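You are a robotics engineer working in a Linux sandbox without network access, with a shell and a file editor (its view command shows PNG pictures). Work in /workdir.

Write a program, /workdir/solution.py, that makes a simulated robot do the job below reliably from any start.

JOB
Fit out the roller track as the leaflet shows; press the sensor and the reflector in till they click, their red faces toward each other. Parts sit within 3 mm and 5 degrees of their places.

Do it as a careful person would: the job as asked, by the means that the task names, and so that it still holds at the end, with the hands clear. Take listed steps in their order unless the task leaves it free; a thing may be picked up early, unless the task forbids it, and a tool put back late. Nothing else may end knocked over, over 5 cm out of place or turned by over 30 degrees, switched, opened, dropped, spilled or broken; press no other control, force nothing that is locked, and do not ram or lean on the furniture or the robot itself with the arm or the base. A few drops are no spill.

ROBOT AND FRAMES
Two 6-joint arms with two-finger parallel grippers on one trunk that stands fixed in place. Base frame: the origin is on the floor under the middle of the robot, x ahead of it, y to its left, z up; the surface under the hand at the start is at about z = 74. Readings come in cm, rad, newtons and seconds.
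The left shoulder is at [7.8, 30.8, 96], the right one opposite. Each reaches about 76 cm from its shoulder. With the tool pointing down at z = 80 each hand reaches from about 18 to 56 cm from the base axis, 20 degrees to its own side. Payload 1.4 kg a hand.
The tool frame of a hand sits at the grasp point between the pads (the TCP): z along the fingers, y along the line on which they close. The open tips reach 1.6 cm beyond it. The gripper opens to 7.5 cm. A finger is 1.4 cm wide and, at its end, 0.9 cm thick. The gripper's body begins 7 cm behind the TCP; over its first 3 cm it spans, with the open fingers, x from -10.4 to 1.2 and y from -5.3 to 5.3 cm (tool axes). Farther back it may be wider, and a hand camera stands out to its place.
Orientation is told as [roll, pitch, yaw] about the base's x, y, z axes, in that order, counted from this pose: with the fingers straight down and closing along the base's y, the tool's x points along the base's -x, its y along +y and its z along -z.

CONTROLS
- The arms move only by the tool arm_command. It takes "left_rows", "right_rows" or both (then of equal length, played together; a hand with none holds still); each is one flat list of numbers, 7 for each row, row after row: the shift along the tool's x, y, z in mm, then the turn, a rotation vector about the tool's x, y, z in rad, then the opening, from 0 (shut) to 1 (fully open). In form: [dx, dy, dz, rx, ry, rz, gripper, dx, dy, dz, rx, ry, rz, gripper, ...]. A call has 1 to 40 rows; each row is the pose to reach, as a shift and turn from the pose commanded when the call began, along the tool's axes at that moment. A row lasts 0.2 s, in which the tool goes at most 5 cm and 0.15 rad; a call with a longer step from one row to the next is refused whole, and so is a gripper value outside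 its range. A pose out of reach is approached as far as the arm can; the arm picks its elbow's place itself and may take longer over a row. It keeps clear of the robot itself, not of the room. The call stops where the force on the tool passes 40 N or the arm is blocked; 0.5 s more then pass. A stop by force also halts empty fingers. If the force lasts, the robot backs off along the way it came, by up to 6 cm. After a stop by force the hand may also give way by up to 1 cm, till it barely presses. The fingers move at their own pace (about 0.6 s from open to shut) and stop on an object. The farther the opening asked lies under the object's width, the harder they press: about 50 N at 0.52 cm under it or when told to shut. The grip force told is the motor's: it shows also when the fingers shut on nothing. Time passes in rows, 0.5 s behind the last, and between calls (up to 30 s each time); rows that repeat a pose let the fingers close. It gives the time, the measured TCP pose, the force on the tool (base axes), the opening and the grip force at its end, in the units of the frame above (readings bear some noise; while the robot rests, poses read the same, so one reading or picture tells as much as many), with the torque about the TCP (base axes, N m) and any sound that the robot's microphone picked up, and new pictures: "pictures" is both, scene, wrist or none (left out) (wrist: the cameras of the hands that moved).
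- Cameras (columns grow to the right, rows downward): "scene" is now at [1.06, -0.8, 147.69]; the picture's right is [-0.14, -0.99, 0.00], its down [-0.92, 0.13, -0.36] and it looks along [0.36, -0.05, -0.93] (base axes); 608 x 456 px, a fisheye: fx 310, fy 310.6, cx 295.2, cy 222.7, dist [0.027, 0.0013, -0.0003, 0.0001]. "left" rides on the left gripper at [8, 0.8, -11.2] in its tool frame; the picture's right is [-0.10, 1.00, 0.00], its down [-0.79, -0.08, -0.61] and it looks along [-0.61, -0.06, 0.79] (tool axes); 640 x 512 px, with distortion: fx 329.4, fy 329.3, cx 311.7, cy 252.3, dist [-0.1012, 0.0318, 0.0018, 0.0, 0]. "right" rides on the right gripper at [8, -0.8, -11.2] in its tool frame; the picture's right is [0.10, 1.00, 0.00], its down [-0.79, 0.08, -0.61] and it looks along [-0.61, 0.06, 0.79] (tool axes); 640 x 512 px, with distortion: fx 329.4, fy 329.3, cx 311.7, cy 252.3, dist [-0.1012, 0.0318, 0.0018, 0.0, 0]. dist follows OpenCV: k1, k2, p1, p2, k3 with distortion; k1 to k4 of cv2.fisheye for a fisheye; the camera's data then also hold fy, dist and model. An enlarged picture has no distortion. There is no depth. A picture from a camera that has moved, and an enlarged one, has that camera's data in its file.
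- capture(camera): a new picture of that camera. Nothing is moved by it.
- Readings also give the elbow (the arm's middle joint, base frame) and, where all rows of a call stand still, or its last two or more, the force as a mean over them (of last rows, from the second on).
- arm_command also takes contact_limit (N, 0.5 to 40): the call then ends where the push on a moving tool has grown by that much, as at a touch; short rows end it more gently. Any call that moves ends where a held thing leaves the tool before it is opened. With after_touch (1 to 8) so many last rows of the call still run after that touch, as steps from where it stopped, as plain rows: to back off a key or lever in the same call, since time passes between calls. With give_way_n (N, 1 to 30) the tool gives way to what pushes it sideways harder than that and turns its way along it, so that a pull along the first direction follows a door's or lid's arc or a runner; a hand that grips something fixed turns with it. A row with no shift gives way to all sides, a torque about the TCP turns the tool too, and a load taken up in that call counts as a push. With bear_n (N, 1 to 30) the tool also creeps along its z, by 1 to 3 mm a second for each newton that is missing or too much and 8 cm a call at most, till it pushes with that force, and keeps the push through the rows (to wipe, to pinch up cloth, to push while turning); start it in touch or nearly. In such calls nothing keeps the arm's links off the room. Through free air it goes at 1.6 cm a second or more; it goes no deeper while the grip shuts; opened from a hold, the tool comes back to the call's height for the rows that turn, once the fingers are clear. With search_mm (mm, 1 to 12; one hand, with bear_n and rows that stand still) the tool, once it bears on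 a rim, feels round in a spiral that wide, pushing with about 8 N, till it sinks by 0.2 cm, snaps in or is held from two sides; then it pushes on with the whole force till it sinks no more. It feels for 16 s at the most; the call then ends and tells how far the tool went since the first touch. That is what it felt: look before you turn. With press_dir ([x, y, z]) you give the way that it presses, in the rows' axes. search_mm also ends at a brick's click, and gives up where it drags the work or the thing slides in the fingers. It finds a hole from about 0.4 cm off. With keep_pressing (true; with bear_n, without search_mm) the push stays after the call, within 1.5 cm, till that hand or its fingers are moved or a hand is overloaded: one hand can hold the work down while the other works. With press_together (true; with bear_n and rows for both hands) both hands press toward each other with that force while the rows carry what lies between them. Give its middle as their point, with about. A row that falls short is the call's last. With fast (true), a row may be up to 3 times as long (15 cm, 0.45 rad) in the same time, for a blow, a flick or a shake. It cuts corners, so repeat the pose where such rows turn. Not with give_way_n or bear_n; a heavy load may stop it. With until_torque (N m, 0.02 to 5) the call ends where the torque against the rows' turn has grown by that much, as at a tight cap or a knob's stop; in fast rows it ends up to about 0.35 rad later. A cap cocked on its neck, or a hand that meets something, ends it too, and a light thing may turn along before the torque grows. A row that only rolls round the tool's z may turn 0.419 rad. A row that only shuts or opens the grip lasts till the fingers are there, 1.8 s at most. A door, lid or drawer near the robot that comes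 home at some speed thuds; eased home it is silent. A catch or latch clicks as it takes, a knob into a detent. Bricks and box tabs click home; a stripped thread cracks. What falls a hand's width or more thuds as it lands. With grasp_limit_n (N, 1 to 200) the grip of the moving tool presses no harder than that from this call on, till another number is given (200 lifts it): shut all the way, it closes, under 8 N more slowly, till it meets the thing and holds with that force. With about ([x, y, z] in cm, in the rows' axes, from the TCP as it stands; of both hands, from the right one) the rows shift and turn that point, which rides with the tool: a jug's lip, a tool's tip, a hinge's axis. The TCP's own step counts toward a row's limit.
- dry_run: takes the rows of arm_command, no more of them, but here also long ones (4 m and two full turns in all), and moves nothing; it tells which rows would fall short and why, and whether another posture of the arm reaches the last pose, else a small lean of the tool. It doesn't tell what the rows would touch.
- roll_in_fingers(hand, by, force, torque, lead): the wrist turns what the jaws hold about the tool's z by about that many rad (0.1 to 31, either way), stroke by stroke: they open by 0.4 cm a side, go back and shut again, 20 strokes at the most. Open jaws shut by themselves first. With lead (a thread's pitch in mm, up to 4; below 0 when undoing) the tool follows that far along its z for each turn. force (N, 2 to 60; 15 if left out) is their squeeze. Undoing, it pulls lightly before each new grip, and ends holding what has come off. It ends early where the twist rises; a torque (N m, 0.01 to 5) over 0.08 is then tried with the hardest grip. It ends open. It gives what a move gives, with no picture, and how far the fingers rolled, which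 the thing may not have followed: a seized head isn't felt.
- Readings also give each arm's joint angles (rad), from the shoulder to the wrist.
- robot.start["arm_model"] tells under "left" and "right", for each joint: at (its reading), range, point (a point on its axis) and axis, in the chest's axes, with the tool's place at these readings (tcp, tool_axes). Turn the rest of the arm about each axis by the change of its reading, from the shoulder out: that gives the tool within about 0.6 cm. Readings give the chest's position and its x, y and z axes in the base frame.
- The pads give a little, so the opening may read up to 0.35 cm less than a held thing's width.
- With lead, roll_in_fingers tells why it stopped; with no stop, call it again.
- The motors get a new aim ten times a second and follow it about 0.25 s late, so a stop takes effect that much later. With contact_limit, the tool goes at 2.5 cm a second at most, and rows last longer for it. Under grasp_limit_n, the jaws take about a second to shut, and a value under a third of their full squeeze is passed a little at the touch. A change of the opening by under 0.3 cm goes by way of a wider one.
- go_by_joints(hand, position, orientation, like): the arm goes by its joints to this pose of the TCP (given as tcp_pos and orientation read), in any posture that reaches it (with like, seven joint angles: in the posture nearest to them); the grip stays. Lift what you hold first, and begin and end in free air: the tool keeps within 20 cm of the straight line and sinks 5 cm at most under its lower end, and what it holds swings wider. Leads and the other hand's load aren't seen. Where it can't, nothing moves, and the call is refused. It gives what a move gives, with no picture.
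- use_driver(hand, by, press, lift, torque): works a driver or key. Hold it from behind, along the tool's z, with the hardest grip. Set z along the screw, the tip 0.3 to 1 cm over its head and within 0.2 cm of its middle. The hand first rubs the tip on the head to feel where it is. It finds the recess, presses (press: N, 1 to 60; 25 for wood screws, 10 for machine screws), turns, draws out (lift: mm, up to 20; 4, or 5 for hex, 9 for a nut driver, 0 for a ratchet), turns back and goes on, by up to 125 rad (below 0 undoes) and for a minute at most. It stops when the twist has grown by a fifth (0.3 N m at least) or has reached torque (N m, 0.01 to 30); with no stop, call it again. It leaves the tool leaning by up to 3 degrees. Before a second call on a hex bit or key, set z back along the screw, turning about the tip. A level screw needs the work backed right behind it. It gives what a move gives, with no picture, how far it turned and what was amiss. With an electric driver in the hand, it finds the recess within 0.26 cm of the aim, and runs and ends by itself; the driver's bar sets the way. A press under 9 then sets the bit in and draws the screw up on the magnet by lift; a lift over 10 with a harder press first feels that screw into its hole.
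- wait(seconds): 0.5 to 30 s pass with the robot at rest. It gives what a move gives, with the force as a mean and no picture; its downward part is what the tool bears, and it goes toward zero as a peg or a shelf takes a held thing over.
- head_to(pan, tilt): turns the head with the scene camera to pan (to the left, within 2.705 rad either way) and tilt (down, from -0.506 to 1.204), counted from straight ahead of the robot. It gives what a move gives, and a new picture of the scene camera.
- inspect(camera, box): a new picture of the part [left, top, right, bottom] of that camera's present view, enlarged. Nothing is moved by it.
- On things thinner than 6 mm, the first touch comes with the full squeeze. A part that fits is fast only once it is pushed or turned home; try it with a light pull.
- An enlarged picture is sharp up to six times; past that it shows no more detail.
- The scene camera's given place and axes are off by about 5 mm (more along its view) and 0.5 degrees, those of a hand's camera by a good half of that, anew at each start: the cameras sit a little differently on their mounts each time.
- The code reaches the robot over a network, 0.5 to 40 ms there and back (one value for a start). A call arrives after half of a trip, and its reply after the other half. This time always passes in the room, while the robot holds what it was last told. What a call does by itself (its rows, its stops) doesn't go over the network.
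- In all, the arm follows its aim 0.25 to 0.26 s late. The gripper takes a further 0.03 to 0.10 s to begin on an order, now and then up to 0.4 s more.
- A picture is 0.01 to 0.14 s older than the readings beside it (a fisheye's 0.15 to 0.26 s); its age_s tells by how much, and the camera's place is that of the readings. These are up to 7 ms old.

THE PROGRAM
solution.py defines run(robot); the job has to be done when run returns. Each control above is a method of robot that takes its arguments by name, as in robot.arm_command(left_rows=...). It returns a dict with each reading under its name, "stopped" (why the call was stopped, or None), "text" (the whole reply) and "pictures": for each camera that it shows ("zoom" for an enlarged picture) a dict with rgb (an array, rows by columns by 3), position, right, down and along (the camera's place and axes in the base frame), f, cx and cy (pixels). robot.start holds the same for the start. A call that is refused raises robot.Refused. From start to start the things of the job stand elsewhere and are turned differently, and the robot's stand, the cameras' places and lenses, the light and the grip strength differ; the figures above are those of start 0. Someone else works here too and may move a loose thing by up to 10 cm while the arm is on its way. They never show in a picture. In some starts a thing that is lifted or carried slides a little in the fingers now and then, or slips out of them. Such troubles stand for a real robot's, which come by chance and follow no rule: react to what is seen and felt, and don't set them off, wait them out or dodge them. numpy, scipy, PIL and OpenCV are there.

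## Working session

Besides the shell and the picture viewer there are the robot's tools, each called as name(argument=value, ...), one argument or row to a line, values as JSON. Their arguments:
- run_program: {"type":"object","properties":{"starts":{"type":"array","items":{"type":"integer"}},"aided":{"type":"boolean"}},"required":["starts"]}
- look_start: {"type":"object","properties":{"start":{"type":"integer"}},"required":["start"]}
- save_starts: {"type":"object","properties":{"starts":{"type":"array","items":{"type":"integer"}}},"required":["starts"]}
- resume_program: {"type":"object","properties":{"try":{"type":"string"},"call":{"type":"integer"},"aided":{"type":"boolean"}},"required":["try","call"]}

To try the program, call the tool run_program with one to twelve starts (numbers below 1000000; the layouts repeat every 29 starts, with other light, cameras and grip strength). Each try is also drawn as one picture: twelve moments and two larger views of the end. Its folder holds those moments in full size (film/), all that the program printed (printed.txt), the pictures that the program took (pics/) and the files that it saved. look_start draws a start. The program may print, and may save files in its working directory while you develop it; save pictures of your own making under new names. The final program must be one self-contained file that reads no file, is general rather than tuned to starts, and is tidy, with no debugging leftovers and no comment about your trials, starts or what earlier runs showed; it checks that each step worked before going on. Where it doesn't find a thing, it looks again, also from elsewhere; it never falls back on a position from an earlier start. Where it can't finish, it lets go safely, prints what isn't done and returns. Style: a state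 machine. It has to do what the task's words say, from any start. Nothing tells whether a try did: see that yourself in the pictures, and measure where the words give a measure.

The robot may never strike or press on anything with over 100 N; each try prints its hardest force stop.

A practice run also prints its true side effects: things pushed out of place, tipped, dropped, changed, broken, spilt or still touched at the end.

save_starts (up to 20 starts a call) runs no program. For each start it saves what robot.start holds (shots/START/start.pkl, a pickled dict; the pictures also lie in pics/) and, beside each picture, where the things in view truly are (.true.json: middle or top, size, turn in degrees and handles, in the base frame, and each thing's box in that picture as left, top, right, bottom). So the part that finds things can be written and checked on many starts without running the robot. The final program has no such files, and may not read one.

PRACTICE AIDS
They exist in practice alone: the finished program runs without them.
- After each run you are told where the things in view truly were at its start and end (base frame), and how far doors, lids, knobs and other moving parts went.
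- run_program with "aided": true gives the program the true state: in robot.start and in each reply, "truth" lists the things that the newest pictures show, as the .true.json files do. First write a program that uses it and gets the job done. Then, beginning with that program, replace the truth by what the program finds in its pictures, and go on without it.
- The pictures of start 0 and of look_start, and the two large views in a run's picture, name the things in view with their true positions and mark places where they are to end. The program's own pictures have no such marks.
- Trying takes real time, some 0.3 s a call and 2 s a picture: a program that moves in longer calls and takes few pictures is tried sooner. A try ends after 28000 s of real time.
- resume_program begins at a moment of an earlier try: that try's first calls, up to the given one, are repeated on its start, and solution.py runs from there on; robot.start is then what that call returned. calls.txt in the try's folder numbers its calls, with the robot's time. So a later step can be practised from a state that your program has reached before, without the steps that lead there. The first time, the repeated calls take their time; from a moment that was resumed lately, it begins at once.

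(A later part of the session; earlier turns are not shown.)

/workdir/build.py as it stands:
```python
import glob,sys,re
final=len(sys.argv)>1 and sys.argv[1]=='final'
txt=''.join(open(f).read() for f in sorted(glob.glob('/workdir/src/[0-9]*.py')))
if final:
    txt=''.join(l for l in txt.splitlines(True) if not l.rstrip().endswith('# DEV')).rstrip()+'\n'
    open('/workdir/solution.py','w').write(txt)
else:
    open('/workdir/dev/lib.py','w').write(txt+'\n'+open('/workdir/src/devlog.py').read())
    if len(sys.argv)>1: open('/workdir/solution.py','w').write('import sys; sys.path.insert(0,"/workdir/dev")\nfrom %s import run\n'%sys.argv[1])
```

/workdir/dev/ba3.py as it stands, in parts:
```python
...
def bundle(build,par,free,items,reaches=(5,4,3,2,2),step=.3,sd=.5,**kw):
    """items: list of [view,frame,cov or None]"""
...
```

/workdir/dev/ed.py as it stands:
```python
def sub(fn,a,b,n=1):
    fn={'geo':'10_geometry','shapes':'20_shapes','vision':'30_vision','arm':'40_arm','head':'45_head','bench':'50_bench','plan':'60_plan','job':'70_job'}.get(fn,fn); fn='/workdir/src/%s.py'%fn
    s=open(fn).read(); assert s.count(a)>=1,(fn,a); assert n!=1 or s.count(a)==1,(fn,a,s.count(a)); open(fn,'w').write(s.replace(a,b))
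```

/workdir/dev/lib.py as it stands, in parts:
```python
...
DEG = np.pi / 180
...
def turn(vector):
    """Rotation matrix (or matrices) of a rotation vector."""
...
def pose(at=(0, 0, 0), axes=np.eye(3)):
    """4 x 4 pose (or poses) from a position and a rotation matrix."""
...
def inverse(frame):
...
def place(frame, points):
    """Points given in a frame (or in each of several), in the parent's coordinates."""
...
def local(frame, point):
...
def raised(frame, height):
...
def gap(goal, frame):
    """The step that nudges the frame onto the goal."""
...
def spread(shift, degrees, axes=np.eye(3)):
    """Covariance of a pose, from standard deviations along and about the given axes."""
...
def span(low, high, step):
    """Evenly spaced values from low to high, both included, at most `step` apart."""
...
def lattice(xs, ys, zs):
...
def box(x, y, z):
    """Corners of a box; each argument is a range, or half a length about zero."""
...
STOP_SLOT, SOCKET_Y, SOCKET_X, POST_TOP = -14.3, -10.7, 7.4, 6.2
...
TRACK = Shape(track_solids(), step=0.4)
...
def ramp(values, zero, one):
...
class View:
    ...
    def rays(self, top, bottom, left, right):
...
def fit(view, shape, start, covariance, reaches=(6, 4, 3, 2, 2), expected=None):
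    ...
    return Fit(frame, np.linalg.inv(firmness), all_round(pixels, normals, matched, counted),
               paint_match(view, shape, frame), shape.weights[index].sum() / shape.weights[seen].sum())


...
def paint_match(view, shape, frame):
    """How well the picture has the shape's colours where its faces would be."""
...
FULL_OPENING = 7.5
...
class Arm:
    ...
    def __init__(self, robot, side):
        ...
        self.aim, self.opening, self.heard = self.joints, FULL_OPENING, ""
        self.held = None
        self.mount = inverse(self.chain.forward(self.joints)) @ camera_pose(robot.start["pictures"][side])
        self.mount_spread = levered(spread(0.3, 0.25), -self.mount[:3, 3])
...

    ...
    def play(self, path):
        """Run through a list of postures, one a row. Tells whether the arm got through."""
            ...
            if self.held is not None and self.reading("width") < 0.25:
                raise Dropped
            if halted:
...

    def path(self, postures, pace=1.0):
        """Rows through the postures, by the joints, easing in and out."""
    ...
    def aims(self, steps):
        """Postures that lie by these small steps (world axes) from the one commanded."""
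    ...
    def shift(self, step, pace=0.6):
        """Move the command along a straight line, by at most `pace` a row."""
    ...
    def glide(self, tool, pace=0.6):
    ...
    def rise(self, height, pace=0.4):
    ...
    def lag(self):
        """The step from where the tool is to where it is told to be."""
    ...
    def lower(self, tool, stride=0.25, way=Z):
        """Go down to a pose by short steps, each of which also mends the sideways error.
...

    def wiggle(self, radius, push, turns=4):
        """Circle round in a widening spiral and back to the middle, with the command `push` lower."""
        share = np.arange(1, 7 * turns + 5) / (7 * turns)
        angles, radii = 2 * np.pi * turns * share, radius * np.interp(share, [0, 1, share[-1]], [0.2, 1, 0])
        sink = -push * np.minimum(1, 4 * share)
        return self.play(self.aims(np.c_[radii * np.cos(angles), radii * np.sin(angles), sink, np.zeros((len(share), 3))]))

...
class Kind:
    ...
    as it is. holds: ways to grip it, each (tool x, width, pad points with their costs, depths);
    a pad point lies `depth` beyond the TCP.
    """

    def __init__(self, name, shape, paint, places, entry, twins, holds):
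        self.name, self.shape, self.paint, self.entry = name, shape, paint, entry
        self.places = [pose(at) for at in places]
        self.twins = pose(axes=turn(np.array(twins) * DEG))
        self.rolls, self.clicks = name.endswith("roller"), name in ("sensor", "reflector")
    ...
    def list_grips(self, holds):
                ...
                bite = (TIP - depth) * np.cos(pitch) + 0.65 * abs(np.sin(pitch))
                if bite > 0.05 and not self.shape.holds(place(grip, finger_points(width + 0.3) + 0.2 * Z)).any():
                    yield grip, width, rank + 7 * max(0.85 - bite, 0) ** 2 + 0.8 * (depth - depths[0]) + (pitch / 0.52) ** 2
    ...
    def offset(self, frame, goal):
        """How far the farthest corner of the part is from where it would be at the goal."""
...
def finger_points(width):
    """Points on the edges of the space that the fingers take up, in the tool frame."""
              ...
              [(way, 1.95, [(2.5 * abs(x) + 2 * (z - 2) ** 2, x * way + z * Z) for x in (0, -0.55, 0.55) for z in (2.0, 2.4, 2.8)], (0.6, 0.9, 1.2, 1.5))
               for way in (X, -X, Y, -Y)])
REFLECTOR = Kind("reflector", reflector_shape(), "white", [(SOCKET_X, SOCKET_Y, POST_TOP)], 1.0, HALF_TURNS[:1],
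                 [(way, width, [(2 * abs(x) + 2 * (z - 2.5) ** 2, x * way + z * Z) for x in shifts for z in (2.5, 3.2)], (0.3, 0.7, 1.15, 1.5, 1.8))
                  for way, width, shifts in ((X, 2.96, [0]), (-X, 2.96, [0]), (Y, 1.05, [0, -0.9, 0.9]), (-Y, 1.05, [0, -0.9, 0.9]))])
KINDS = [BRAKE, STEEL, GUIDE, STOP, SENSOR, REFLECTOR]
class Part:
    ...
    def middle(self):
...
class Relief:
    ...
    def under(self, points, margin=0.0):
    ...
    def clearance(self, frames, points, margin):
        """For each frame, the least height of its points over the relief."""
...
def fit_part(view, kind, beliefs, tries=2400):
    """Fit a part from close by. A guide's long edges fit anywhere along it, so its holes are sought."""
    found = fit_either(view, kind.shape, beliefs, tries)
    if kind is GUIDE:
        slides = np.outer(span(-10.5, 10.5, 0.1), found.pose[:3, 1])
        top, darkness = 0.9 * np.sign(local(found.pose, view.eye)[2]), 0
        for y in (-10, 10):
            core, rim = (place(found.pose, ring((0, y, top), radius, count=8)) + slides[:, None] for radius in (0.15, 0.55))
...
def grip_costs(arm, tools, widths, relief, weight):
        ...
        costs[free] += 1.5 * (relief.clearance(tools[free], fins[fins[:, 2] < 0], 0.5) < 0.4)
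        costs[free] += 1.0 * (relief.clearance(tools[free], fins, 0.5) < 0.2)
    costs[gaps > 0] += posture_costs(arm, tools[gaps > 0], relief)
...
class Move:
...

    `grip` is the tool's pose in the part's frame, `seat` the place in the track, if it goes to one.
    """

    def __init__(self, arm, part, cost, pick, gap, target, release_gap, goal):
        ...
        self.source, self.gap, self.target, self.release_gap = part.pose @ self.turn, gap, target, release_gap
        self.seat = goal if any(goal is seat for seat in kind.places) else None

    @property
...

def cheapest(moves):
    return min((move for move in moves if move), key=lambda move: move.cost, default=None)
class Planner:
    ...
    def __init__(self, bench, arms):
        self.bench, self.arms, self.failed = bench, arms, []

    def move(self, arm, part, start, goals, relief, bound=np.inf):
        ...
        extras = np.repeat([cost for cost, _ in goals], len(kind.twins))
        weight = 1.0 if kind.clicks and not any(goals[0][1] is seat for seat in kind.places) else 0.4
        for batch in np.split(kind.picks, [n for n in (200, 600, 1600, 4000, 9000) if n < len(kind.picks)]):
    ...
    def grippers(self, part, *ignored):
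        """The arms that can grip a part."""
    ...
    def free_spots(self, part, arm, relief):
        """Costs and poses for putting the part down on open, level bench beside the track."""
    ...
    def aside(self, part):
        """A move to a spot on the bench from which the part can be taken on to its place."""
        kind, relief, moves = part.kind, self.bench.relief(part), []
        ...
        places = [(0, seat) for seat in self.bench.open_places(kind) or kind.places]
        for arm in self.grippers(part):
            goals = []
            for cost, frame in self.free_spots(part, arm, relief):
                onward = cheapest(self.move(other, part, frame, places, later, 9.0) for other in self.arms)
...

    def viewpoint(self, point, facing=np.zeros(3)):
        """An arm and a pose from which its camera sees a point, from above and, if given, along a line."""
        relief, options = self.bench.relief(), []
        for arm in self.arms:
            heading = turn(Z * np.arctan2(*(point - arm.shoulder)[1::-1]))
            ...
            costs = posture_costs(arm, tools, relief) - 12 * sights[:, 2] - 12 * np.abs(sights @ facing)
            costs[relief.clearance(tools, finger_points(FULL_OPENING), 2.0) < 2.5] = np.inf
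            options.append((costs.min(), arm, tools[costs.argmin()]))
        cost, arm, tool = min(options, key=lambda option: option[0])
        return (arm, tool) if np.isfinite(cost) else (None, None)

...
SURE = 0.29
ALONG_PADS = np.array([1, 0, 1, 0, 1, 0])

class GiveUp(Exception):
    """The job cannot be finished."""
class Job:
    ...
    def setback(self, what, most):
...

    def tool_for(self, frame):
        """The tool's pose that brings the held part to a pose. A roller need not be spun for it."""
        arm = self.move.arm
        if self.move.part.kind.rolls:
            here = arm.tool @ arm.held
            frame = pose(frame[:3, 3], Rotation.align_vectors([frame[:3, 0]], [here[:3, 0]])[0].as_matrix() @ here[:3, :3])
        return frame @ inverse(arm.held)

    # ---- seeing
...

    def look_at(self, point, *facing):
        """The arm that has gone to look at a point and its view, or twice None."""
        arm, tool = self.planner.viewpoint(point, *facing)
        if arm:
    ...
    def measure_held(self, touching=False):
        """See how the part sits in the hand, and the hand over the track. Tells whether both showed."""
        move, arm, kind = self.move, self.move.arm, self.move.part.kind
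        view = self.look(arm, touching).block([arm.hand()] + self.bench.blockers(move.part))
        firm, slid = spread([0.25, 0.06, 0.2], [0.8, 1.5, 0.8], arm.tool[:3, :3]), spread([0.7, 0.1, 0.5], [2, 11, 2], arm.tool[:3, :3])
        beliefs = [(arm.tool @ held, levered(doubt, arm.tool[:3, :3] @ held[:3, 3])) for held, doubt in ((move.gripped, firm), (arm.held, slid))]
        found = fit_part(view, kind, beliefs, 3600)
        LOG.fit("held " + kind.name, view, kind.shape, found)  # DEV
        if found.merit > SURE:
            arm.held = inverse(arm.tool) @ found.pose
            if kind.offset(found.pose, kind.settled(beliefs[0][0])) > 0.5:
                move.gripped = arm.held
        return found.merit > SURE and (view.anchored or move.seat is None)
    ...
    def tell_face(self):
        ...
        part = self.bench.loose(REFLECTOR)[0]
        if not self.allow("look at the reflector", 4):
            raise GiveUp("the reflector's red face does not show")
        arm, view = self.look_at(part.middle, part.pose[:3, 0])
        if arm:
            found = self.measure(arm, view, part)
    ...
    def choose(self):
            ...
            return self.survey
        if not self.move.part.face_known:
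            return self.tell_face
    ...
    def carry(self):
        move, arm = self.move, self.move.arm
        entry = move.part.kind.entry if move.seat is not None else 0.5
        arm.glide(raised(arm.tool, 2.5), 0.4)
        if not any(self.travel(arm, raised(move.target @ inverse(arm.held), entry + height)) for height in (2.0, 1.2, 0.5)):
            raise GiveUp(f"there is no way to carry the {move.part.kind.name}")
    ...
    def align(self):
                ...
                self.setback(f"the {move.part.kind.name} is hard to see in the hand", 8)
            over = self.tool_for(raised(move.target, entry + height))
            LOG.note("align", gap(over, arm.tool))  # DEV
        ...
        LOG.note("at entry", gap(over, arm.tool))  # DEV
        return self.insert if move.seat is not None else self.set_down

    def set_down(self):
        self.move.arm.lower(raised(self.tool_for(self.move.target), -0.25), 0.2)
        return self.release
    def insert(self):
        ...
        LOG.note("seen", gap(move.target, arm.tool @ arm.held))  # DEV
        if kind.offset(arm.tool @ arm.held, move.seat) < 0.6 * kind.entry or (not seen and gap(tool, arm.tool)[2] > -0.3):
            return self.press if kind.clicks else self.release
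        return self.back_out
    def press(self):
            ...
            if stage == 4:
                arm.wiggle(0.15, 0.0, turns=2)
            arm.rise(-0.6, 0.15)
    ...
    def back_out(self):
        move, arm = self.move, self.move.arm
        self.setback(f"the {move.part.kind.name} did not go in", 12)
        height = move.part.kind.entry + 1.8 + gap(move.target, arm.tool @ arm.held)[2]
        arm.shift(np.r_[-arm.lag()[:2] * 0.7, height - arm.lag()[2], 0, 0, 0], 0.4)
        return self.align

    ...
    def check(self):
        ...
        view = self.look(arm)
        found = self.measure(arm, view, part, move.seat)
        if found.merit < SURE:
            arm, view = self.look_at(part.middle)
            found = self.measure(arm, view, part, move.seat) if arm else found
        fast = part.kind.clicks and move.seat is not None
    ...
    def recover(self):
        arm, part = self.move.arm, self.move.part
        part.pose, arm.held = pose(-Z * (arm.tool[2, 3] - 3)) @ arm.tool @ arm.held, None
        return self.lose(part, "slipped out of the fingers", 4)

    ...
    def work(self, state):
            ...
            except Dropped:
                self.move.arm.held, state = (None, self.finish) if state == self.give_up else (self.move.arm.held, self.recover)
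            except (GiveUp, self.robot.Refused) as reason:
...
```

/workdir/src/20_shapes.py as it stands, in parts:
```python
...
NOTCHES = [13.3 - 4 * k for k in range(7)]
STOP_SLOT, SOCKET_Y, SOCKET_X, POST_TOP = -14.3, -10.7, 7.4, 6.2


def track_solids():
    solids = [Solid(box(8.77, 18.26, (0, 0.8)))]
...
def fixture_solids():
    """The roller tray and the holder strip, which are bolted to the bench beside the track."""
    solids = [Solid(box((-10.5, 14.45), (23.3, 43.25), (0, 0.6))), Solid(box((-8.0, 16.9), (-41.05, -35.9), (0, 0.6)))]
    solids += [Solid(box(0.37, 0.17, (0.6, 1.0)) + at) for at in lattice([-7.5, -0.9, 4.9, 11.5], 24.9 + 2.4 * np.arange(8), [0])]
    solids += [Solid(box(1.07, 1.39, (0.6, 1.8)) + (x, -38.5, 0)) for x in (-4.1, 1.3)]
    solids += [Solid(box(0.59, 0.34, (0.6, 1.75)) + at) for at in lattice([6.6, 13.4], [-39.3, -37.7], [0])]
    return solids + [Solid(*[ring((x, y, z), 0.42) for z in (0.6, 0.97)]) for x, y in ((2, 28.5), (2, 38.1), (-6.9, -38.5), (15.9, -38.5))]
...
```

```bash
cd /workdir; sed -n '/^def track_solids/,/^def fixture_solids/p' src/20_shapes.py; sed -n '/^class View/,/    def project/p' src/30_vision.py; grep -n "def ramp" -A4 src/10_geometry.py; grep -n "def raised" -A3 src/10_geometry.py; grep -n "def sample" -A12 src/*.py | cut -d- -f3- | head -16
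```

```text
def track_solids():
    solids = [Solid(box(8.77, 18.26, (0, 0.8)))]
    cuts = [(y, 0.36, 1.33) for y in NOTCHES] + [(STOP_SLOT, 0.455, 2.75)]
    highs, lows = [16.3] + [y - half for y, half, _ in cuts], [y + half for y, half, _ in cuts] + [-16.3]
    for side in (-1, 1):
        teeth = (side * 4.41, side * 5.24)
        solids.append(Solid(box((side * 5.24, side * 5.99), 16.3, (0.8, RAIL_TOP))))
        for low, high in zip(lows, highs):
            crown = (low + 0.18 * (low > -16), high - 0.18 * (high < 16))
            solids.append(Solid(box(teeth, (low, high), (0.8, 5.28)), box(teeth, crown, (5.4, RAIL_TOP))))
        solids += [Solid(box(teeth, (y - half, y + half), (0.8, RAIL_TOP - depth))) for y, half, depth in cuts]
        for y in (11.3, -8.7):
            levels = ((RAIL_TOP, 0.245), (6.48, 0.245), (6.68, 0.1))
            solids.append(Solid(*[ring((side * 5.2, y, z), radius) for z, radius in levels]))
        solids += [Solid(*[ring((side * 7.6, y, z), 0.42) for z in (0.8, 1.17)]) for y in (-17.1, 17.1)]
    for x, (low, high), half_x, half_y in ((-SOCKET_X, (-8.49, -6.11), 0.55, 0.56), (SOCKET_X, (6.29, 8.5), 0.28, 0.955)):
        hole, tall = (SOCKET_Y - half_y, SOCKET_Y + half_y), (0.8, POST_TOP)
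        solids += [Solid(box((low, high), (SOCKET_Y + side * half_y, SOCKET_Y + side * 1.39), tall)) for side in (-1, 1)]
        solids += [Solid(box(wall, hole, tall)) for wall in ((low, x - half_x), (x + half_x, high))]
        solids.append(Solid(box((x - half_x, x + half_x), hole, (0.8, POST_TOP - 1.1))))
    return solids


def fixture_solids():
class View:
    """A picture with its lens distortion removed, the camera's pose, and what blocks its sight."""

    def __init__(self, picture, camera, tint=(1, 1, 1)):
        border = 0 if picture.get("dist") is None else 24
        rows, columns = picture["rgb"].shape[:2]
        self.camera, self.tint, self.f = camera, np.float32(tint), float(picture["f"])
        self.centre = np.array([picture["cx"], picture["cy"]]) + border
        self.size = (rows + 2 * border, columns + 2 * border)
        source = lens(picture, self.rays(0, self.size[0], 0, self.size[1])).astype(np.float32)
        self.rgb = cv2.remap(picture["rgb"], source, None, cv2.INTER_CUBIC, borderMode=cv2.BORDER_REPLICATE)
        self.tones = cv2.GaussianBlur(16 * np.sqrt(self.rgb.astype(np.float32) + 8), (0, 0), 0.6)
        blank = ((source < 3) | (source > (columns - 4, rows - 4))).any(-1) | picture.get("blank", False)
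        self.void = 9 * blank.astype(np.float32)
        self.nearness = self.void
        self.known = np.zeros(self.size + (3,), np.float32)
        self.cache = {}

    def rays(self, top, bottom, left, right):
        u, v = np.meshgrid(np.arange(left, right) - self.centre[0], np.arange(top, bottom) - self.centre[1])
        return np.dstack([u / self.f, v / self.f, np.ones(u.shape)]).astype(np.float32)

    @property
    def eye(self):
        return self.camera[:3, 3]

    def project(self, points):
55:def raised(frame, height):
56-    return pose(np.multiply.outer(height, Z)) @ frame
57-
58-
src/30_vision.py:25:def sample(image, pixels, how=cv2.INTER_LINEAR, outside=0.0):
    """The image's values at an array of pixels."""
    flat = pixels.reshape(-1, 2).astype(np.float32)
    padded = np.pad(flat, ((0, -len(flat) % 256 + 256), (0, 0))).reshape(-1, 256, 2)
    values = cv2.remap(image, padded, None, how, borderValue=(outside,) * 4)
    return values.reshape((-1,) + image.shape[2:])[:len(flat)].reshape(pixels.shape[:-1] + image.shape[2:])


def ramp(values, zero, one):
    return np.clip((values - zero) / (one - zero), 0, 1)


def mosaic(wide, pieces, f=1300.0):
```

```bash
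cd /workdir/dev; cat > ba6.py <<'E'
from tk import *
from ba3 import bundle
from show import view
I=[]
for f in sorted(glob.glob('/workdir/runs/02[01]*/dbg/f*.pkl')):
    if os.path.getsize(f)>3e6: continue
    d=pickle.load(open(f,'rb'))
    if d['name']!='locate': continue
    P=local(d['camera'],np.array([-1.4,-38.5,1.8]))
    if 0<P[2]<42 and abs(P[0]/P[2])<.85 and -.7<P[1]/P[2]<.3: I.append([view(d),d['pose'],spread(.3,.5)])
print(len(I))
def sock(x,y,ox,oy,hx,hy,top):
    t=(.6,top)
    return [box((x-ox,x+ox),(y+s*hy,y+s*oy),t) for s in(-1,1)]+[box((x+s*hx,x+s*ox),(y-hy,y+hy),t) for s in(-1,1)]
T=[s.corners for s in TRACK.solids]
def build(p):
    return T+[box((p['x0'],p['x1']),(p['y0'],p['y1']),(0,.6))]+sock(p['sx'],p['y'],p['ox'],p['oy'],p['sh'],p['sh'],p['top'])+sock(p['rx'],p['y'],p['ox'],p['oy'],p['rh'],p['rl'],p['top'])+[box(p['ax'],p['ay'],(.6,p['top2']))+(x,y,0) for x in(p['a0'],p['a1']) for y in(p['y']-p['ad'],p['y']+p['ad'])]
par=dict(x0=-8,x1=16.9,y0=-41.05,y1=-35.9,sx=-4.05,rx=1.3,y=-38.5,ox=1.07,oy=1.39,sh=.6,rh=.32,rl=1.0,top=1.8,ax=.59,ay=.34,top2=1.75,a0=6.6,a1=13.4,ad=.8)
bundle(build,par,list(par),I,reaches=(3,3,2,2,2),step=.3)
E
time python ba6.py
```

```text
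21
med 0.328 x0=-7.973(0.009) x1=16.934(0.028) y0=-41.071(0.014) y1=-35.933(0.009) sx=-3.976(0.007) rx=1.340(0.010) y=-38.564(0.011) ox=1.092(0.003) oy=1.402(0.004) sh=0.593(0.005) rh=0.325(0.005) rl=0.990(0.007) top=1.784(0.005) ax=0.555(0.007) ay=0.332(0.004) top2=1.718(0.009) a0=6.658(0.015) a1=13.473(0.020) ad=0.838(0.004)
real	0m9.708s
user	0m8.413s
sys	0m0.681s
```

```bash
cd /workdir/dev; python - <<'E'
from ed import sub
# ---- shapes
sub('shapes','''    for x, (low, high), half_x, half_y in ((-SOCKET_X, (-8.49, -6.11), 0.55, 0.56), (SOCKET_X, (6.29, 8.5), 0.28, 0.955)):
        hole, tall = (SOCKET_Y - half_y, SOCKET_Y + half_y), (0.8, POST_TOP)
        solids += [Solid(box((low, high), (SOCKET_Y + side * half_y, SOCKET_Y + side * 1.39), tall)) for side in (-1, 1)]
        solids += [Solid(box(wall, hole, tall)) for wall in ((low, x - half_x), (x + half_x, high))]
        solids.append(Solid(box((x - half_x, x + half_x), hole, (0.8, POST_TOP - 1.1))))
    return solids
''','''    return (solids + socket_solids((-SOCKET_X, SOCKET_Y, POST_TOP), 5.4, (-1.09, 1.29), 0.55, 0.56)
            + socket_solids((SOCKET_X, SOCKET_Y, POST_TOP), 5.4, (-1.11, 1.1), 0.28, 0.955))
''')
sub('shapes','''def track_solids():''','''SENSOR_HOLDER, REFLECTOR_HOLDER = (-3.98, -38.55, 1.79), (1.34, -38.55, 1.79)


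def socket_solids(mouth, height, ends, half_x, half_y):
    """A post with a square hole in its top."""
    boxes = [box(ends, (side * half_y, side * 1.39), (-height, 0)) for side in (-1, 1)]
    boxes += [box(wall, half_y, (-height, 0)) for wall in ((ends[0], -half_x), (half_x, ends[1]))]
    return [Solid(corners + mouth) for corners in boxes + [box(half_x, half_y, (-height, -1.1))]]


def track_solids():''')
sub('shapes','''STOP_SLOT, SOCKET_Y, SOCKET_X, POST_TOP = -14.3, -10.7, 7.4, 6.2


SENSOR_HOLDER''','''STOP_SLOT, SOCKET_Y, SOCKET_X, POST_TOP = -14.3, -10.7, 7.4, 6.2
SENSOR_HOLDER''')
sub('shapes','box((-8.0, 16.9), (-41.05, -35.9), (0, 0.6))','box((-7.97, 16.93), (-41.07, -35.94), (0, 0.6))')
sub('shapes','''    solids += [Solid(box(1.07, 1.39, (0.6, 1.8)) + (x, -38.5, 0)) for x in (-4.1, 1.3)]
    solids += [Solid(box(0.59, 0.34, (0.6, 1.75)) + at) for at in lattice([6.6, 13.4], [-39.3, -37.7], [0])]''',
'''    solids += socket_solids(SENSOR_HOLDER, 1.19, (-1.09, 1.09), 0.59, 0.59) + socket_solids(REFLECTOR_HOLDER, 1.19, (-1.09, 1.09), 0.32, 0.99)
    solids += [Solid(box(0.56, 0.33, (0.6, 1.72)) + at) for at in lattice([6.66, 13.47], [-39.39, -37.72], [0])]''')
# ---- vision
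sub('vision','''        self.cache = {}
''','''        self.cache, self.least_paint = {}, 0.0
''')
sub('vision','''               paint_match(view, shape, frame), shape.weights''','''               max(paint_match(view, shape, frame), view.least_paint), shape.weights''')
sub('bench','''    """Fit a part from close by. A guide's long edges fit anywhere along it, so its holes are sought."""
''','''    """Fit a part from close by.

    The reflector's white turns dark in the hand's shadow. A guide's long edges fit anywhere along it, so its holes are sought.
    """
    view.least_paint = 0.7 * (kind is REFLECTOR)
''')
# ---- kinds
sub('bench','''    a pad point lies `depth` beyond the TCP.
    """

    def __init__(self, name, shape, paint, places, entry, twins, holds):''','''    a pad point lies `depth` beyond the TCP. berths: its poses in the holder strip.
    """

    def __init__(self, name, shape, paint, places, entry, twins, holds, berths=()):''')
sub('bench','''        self.places = [pose(at) for at in places]
''','''        self.places, self.berths = [pose(at) for at in places], berths
''')
sub('bench','''               for way in (X, -X, Y, -Y)])''','''               for way in (X, -X, Y, -Y)], [pose(SENSOR_HOLDER, turn(Z * yaw * DEG)) for yaw in (0, 90, 180, 270)])''')
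sub('bench','''(-Y, 1.05, [0, -0.9, 0.9]))])''','''(-Y, 1.05, [0, -0.9, 0.9]))],
                 [pose(REFLECTOR_HOLDER, turn(Z * yaw * DEG)) for yaw in (0, 180)])''')
sub('bench','finger_points(width + 0.3) + 0.2 * Z','finger_points(width + 0.3) + 0.35 * Z')
# ---- plan
sub('plan','''        costs[free] += 1.0 * (relief.clearance(tools[free], fins, 0.5) < 0.2)''','''        costs[free] += 1.8 * ramp(relief.clearance(tools[free], fins, 0.5), 0.4, 0.1)''')
sub('plan','''    `grip` is the tool's pose in the part's frame, `seat` the place in the track, if it goes to one.
''','''    `grip` is the tool's pose in the part's frame, `seat` the place in the track, if it goes to one.
    `entry` is how deep it goes into a seat or a berth.
''')
sub('plan','''        self.seat = goal if any(goal is seat for seat in kind.places) else None
''','''        self.seat = goal if among(goal, kind.places) else None
        self.entry = kind.entry if among(goal, kind.places + list(kind.berths)) else 0.0
        self.gripped, self.attempts = None, 0
''')
sub('plan','''def cheapest(moves):''','''def among(frame, frames):
    return any(frame is other for other in frames)


def cheapest(moves):''')
sub('plan','''not any(goals[0][1] is seat for seat in kind.places) else 0.4''','''not among(goals[0][1], kind.places) else 0.4''')
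sub('plan','''        """A move to a spot on the bench from which the part can be taken on to its place."""''','''        """A move to a berth or a spot on the bench from which the part can be taken on to its place."""''')
sub('plan','''        for arm in self.grippers(part):
            goals = []
            for cost, frame in self.free_spots(part, arm, relief):''','''        berths = [(-6.0, berth) for berth in kind.berths
                  if np.linalg.norm(gap(berth, part.pose)[:2]) > 1 and relief.clearance(berth, kind.cloud[kind.cloud[:, 2] > 0.3], 0.6) > 0]
        for arm in self.grippers(part):
            goals = []
            for cost, frame in berths + self.free_spots(part, arm, relief):''')
sub('plan','''    def viewpoint(self, point, facing=np.zeros(3)):
        """An arm and a pose from which its camera sees a point, from above and, if given, along a line."""
        relief, options = self.bench.relief(), []
''','''    def viewpoint(self, point, part=None, facing=np.zeros(3)):
        """An arm and a pose from which its camera sees a point: from above, from a new side and, if given, along a line."""
        relief, screen, options = self.bench.relief(), self.bench.relief(part), []
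        earlier = np.reshape([sight for target, sight in self.sights if np.linalg.norm(target - point) < 2], (-1, 3))
''')
sub('plan','''            costs[relief.clearance(tools, finger_points(FULL_OPENING), 2.0) < 2.5] = np.inf
            options.append((costs.min(), arm, tools[costs.argmin()]))
        cost, arm, tool = min(options, key=lambda option: option[0])
''','''            rays = point + sights[:, None] * span(1.2, 14, 0.25)[:, None]
            costs += sum(5 * (screen.under(rays, margin) > rays[..., 2]).any(1) for margin in (0.1, 0.6))
            costs += 4 * ramp(sights @ earlier.T, 0.9, 1).sum(1)
            costs[relief.clearance(tools, finger_points(FULL_OPENING), 2.0) < 2.5] = np.inf
            options.append((costs.min(), arm, tools[costs.argmin()], sights[costs.argmin()]))
        cost, arm, tool, sight = min(options, key=lambda option: option[0])
        self.sights.append((point, sight))
''')
sub('plan','''        self.bench, self.arms, self.failed = bench, arms, []''','''        self.bench, self.arms, self.failed, self.sights = bench, arms, [], []''')
# ---- arm
sub('arm','''                raise Dropped''','''                self.held = None
                raise Dropped''')
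sub('arm','''    def wiggle(self, radius, push, turns=4):
        """Circle round in a widening spiral and back to the middle, with the command `push` lower."""
''','''    def wiggle(self, radius, turns=5):
        """Circle round in a widening spiral and back to the middle."""
''')
sub('arm','''        sink = -push * np.minimum(1, 4 * share)
        return self.play(self.aims(np.c_[radii * np.cos(angles), radii * np.sin(angles), sink, np.zeros((len(share), 3))]))''',
'''        return self.play(self.aims(np.c_[radii * np.cos(angles), radii * np.sin(angles), np.zeros((len(share), 4))]))''')
# ---- job
sub('job','''ALONG_PADS =''','''PROBES = [0.0, 0.0, 0.15, -0.15, 0.0, 0.3, -0.3]
ALONG_PADS =''')
sub('job','''    def look_at(self, point, *facing):''','''    def look_at(self, point, *details):''')
sub('job','''self.planner.viewpoint(point, *facing)''','''self.planner.viewpoint(point, *details)''')
sub('job','''        if not self.allow("look at the reflector", 4):
            raise GiveUp("the reflector's red face does not show")
        arm, view = self.look_at(part.middle, part.pose[:3, 0])
''','''        if not self.allow("look at the reflector", 8):
            raise GiveUp("the reflector's red face does not show")
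        if self.setbacks["look at the reflector"] == 4 and (move := self.planner.aside(part)):
            self.move = move
            return self.approach
        arm, view = self.look_at(part.middle + 0.4 * part.pose[:3, 2], part, part.pose[:3, 0])
''')
sub('job','''        if not self.move.part.face_known:''','''        if self.move.seat is not None and not self.move.part.face_known:''')
sub('job','''        move, arm = self.move, self.move.arm
        entry = move.part.kind.entry if move.seat is not None else 0.5
        arm.glide(raised(arm.tool, 2.5), 0.4)
        if not any(self.travel(arm, raised(move.target @ inverse(arm.held), entry + height)) for height in (2.0, 1.2, 0.5)):''',
'''        move, arm = self.move, self.move.arm
        arm.glide(raised(arm.tool, 2.5), 0.4)
        if not any(self.travel(arm, raised(move.target @ inverse(arm.held), max(move.entry, 0.5) + height)) for height in (2.0, 1.2, 0.5)):''')
sub('job','''        move, arm = self.move, self.move.arm
        entry = move.part.kind.entry if move.seat is not None else 0.0
        for height''','''        move, arm = self.move, self.move.arm
        for height''')
sub('job','''            over = self.tool_for(raised(move.target, entry + height))''','''            over = raised(self.tool_at_target(), move.entry + height)''')
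sub('job','''        return self.insert if move.seat is not None else self.set_down''','''        return self.insert if move.entry else self.set_down''')
sub('job','''raised(self.tool_for(self.move.target), -0.25)''','''raised(self.tool_at_target(), -0.25)''')
sub('job','''    def tool_for(self, frame):
        """The tool's pose that brings the held part to a pose. A roller need not be spun for it."""
        arm = self.move.arm
        if self.move.part.kind.rolls:
            here = arm.tool @ arm.held
            frame = pose(frame[:3, 3], Rotation.align_vectors([frame[:3, 0]], [here[:3, 0]])[0].as_matrix() @ here[:3, :3])
        return frame @ inverse(arm.held)
''','''    def tool_at_target(self):
        """The tool's pose that brings the held part to its target. A roller need not be spun for it.

        The camera judges worst how the part sits along the pads, so later attempts probe along them.
        """
        move, arm, frame = self.move, self.move.arm, self.move.target
        if move.part.kind.rolls:
            here = arm.tool @ arm.held
            frame = pose(frame[:3, 3], Rotation.align_vectors([frame[:3, 0]], [here[:3, 0]])[0].as_matrix() @ here[:3, :3])
        return pose(PROBES[move.attempts % len(PROBES)] * np.cross(Z, arm.tool[:3, 1])) @ frame @ inverse(arm.held)
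''')
sub('job','''        move, arm, kind = self.move, self.move.arm, self.move.part.kind
        tool, arm.heard = self.tool_for(move.target), ""
        for radius in (0.15, 0.3, None):
            arm.lower(tool, 0.3)
            LOG.note("inserted", gap(tool, arm.tool))  # DEV
            if radius and gap(tool, arm.tool)[2] < -0.3 and "snap" not in arm.heard:
                arm.wiggle(radius, 0.2)
        if "snap" in arm.heard:
            return self.release
''','''        """Lower the part. If it lands on the rim, rub it round there lightly."""
        move, arm, kind = self.move, self.move.arm, self.move.part.kind
        tool, arm.heard = self.tool_at_target(), ""
        for radius in (None, 0.35, 0.55):
            if radius and gap(tool, arm.tool)[2] < -0.3 and "snap" not in arm.heard:
                arm.rise(-arm.lag()[2] - 0.3, 0.3)
                arm.wiggle(radius)
            arm.lower(tool, 0.3)
            LOG.note("inserted", gap(tool, arm.tool))  # DEV
        if "snap" in arm.heard:
            return self.release
''')
sub('job','''        if kind.offset(arm.tool @ arm.held, move.seat) < 0.6 * kind.entry or (not seen and gap(tool, arm.tool)[2] > -0.3):
            return self.press if kind.clicks else self.release''','''        if kind.offset(arm.tool @ arm.held, move.target) < 0.6 * move.entry or (not seen and gap(tool, arm.tool)[2] > -0.3):
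            return self.press if kind.clicks and move.seat is not None else self.release''')
sub('job','arm.wiggle(0.15, 0.0, turns=2)','arm.wiggle(0.15, turns=2)')
sub('job','''        self.setback(f"the {move.part.kind.name} did not go in", 12)
        height = move.part.kind.entry + 1.8 + gap(move.target, arm.tool @ arm.held)[2]
        arm.shift(np.r_[-arm.lag()[:2] * 0.7, height - arm.lag()[2], 0, 0, 0], 0.4)
''','''        height = move.entry + 1.8 + gap(move.target, arm.tool @ arm.held)[2]
        arm.shift(np.r_[-arm.lag()[:2] * 0.7, height - arm.lag()[2], 0, 0, 0], 0.4)
        move.attempts += 1
        self.setback(f"the {move.part.kind.name} did not go in", 16)
''')
sub('job','''        found = self.measure(arm, view, part, move.seat)
        if found.merit < SURE:
            arm, view = self.look_at(part.middle)
            found = self.measure(arm, view, part, move.seat) if arm else found''','''        expected = part.pose if move.entry else None
        found = self.measure(arm, view, part, expected)
        if found.merit < SURE:
            arm, view = self.look_at(part.middle, part)
            found = self.measure(arm, view, part, expected) if arm else found''')
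sub('job','''                arm, view = self.look_at(part.middle)
                if arm and self''','''                arm, view = self.look_at(part.middle, part)
                if arm and self''')
sub('job','''        arm, part = self.move.arm, self.move.part
        part.pose, arm.held = pose(-Z * (arm.tool[2, 3] - 3)) @ arm.tool @ arm.held, None
        return self.lose(part, "slipped out of the fingers", 4)''','''        self.move.part.pose = pose(np.r_[self.move.arm.tool[:2, 3], 3.0])
        return self.lose(self.move.part, "slipped out of the fingers", 4)''')
sub('job','''                self.move.arm.held, state = (None, self.finish) if state == self.give_up else (self.move.arm.held, self.recover)''','''                state = self.finish if state == self.give_up else self.recover''')
E
grep -n "tool_for" ../src/*.py; cd ..; python build.py go; echo '{}' > dev/cfg.json; cd dev; (python plan_test.py 1 5 9 > /tmp/pa.txt 2>&1 & python plan_test.py 12 8 2 > /tmp/pb.txt 2>&1; wait); cut -c1-150 /tmp/pa.txt /tmp/pb.txt
```

```text
1 24s
 steel roller left from [0.4 -1.5 2.1] to [-4.2 29.1 1.7] ASIDE cost 14.0 tilt 20/22 spin 0 pad [-0.8 0.0] depth 1.75 gap 0.80/1.30
 reflector right from [-1.0 -14.7 3.7] to [1.3 -38.5 1.8] ASIDE cost -0.7 tilt 8/7 spin 0 pad [0.0 -0.1] depth 0.88 gap 1.30/0.80
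 steel roller left from [25.0 36.3 1.1] to [0.0 9.3 4.5] cost 9.3 tilt 44/45 spin 0 pad [0.0 0.0] depth 1.40 gap 1.30/0.50
5 20s
 steel roller left from [1.6 19.1 1.5] to [23.1 30.1 1.1] ASIDE cost 8.5 tilt 8/15 spin -6 pad [-0.0 0.0] depth 1.25 gap 0.80/1.30
 steel roller left from [-1.1 6.2 2.0] to [20.2 47.0 1.1] ASIDE cost 13.1 tilt 24/22 spin 0 pad [-1.6 0.0] depth 1.75 gap 0.80/1.30
 sensor right from [2.0 -9.3 3.5] to [-4.0 -38.5 1.8] ASIDE cost 2.3 tilt 22/22 spin 0 pad [0.5 0.0] depth 2.45 gap 1.30/1.30
 steel roller left from [13.5 23.8 1.7] to [0.0 9.3 4.5] cost 7.1 tilt 15/15 spin -6 pad [0.0 0.0] depth 1.40 gap 0.80/0.50
9 8s
 sensor right from [2.7 -15.1 3.5] to [-4.0 -38.5 1.8] ASIDE cost 6.6 tilt 29/29 spin 0 pad [0.0 0.1] depth 2.37 gap 0.50/1.30
 steel roller left from [22.7 24.1 1.1] to [0.0 9.3 4.5] cost 14.7 tilt 19/15 spin -13 pad [-1.6 0.0] depth 1.55 gap 0.80/0.50
12 6s
 steel roller left from [10.7 17.3 1.2] to [0.0 -2.7 4.5] cost 6.6 tilt 21/22 spin 0 pad [-2.5 0.0] depth 1.25 gap 1.30/0.50
 sensor right from [21.1 -38.5 2.7] to [-4.0 -38.5 1.8] ASIDE cost 0.8 tilt 31/29 spin 0 pad [-0.2 0.0] depth 1.01 gap 1.30/1.30
8 16s
 brake roller left from [-1.6 -0.6 1.9] to [0.0 5.3 4.5] cost 11.6 tilt 30/29 spin -6 pad [-0.8 0.0] depth 1.40 gap 0.25/1.30
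 steel roller left from [2.5 20.5 1.2] to [0.0 -2.7 4.5] cost 8.1 tilt 29/29 spin -6 pad [-0.0 0.0] depth 1.55 gap 0.80/0.50
2 20s
 steel roller left from [1.1 9.6 2.0] to [-5.2 31.1 1.7] ASIDE cost 16.6 tilt 15/15 spin -6 pad [-1.6 0.0] depth 1.75 gap 0.80/1.30
 brake roller right from [0.0 5.3 4.5] to [0.0 -6.7 4.5] cost 19.5 tilt 22/22 spin 0 pad [0.0 0.0] depth 0.80 gap 1.30/1.30
 brake roller left from [17.0 29.5 1.1] to [0.0 5.3 4.5] cost 16.9 tilt 29/22 spin 19 pad [0.0 0.0] depth 1.75 gap 0.25/1.30
 steel roller left from [-5.2 31.1 1.7] to [0.0 9.3 4.5] cost 6.6 tilt 15/15 spin 0 pad [0.0 0.0] depth 1.10 gap 1.30/0.50
 steel roller left from [-7.4 46.2 1.2] to [0.0 1.3 4.5] cost 7.7 tilt 29/29 spin -6 pad [0.0 0.0] depth 1.40 gap 1.30/0.50
 steel roller left from [-4.4 21.6 1.2] to [0.0 -2.7 4.5] cost 8.6 tilt 36/37 spin 6 pad [0.0 0.0] depth 1.75 gap 1.30/0.50
  FAIL steel roller [8.18 4.08 1.93]
```

```bash
cd /workdir; ls; cat dev/cfg.json; wc -l src/*
```

```text
build.py
dev
pics
runs
shots
solution.py
src
start0
tools
{}
   100 src/10_geometry.py
   215 src/20_shapes.py
   348 src/30_vision.py
   246 src/40_arm.py
    56 src/45_head.py
   307 src/50_bench.py
   257 src/60_plan.py
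   460 src/70_job.py
    66 src/devlog.py
  2055 total
```

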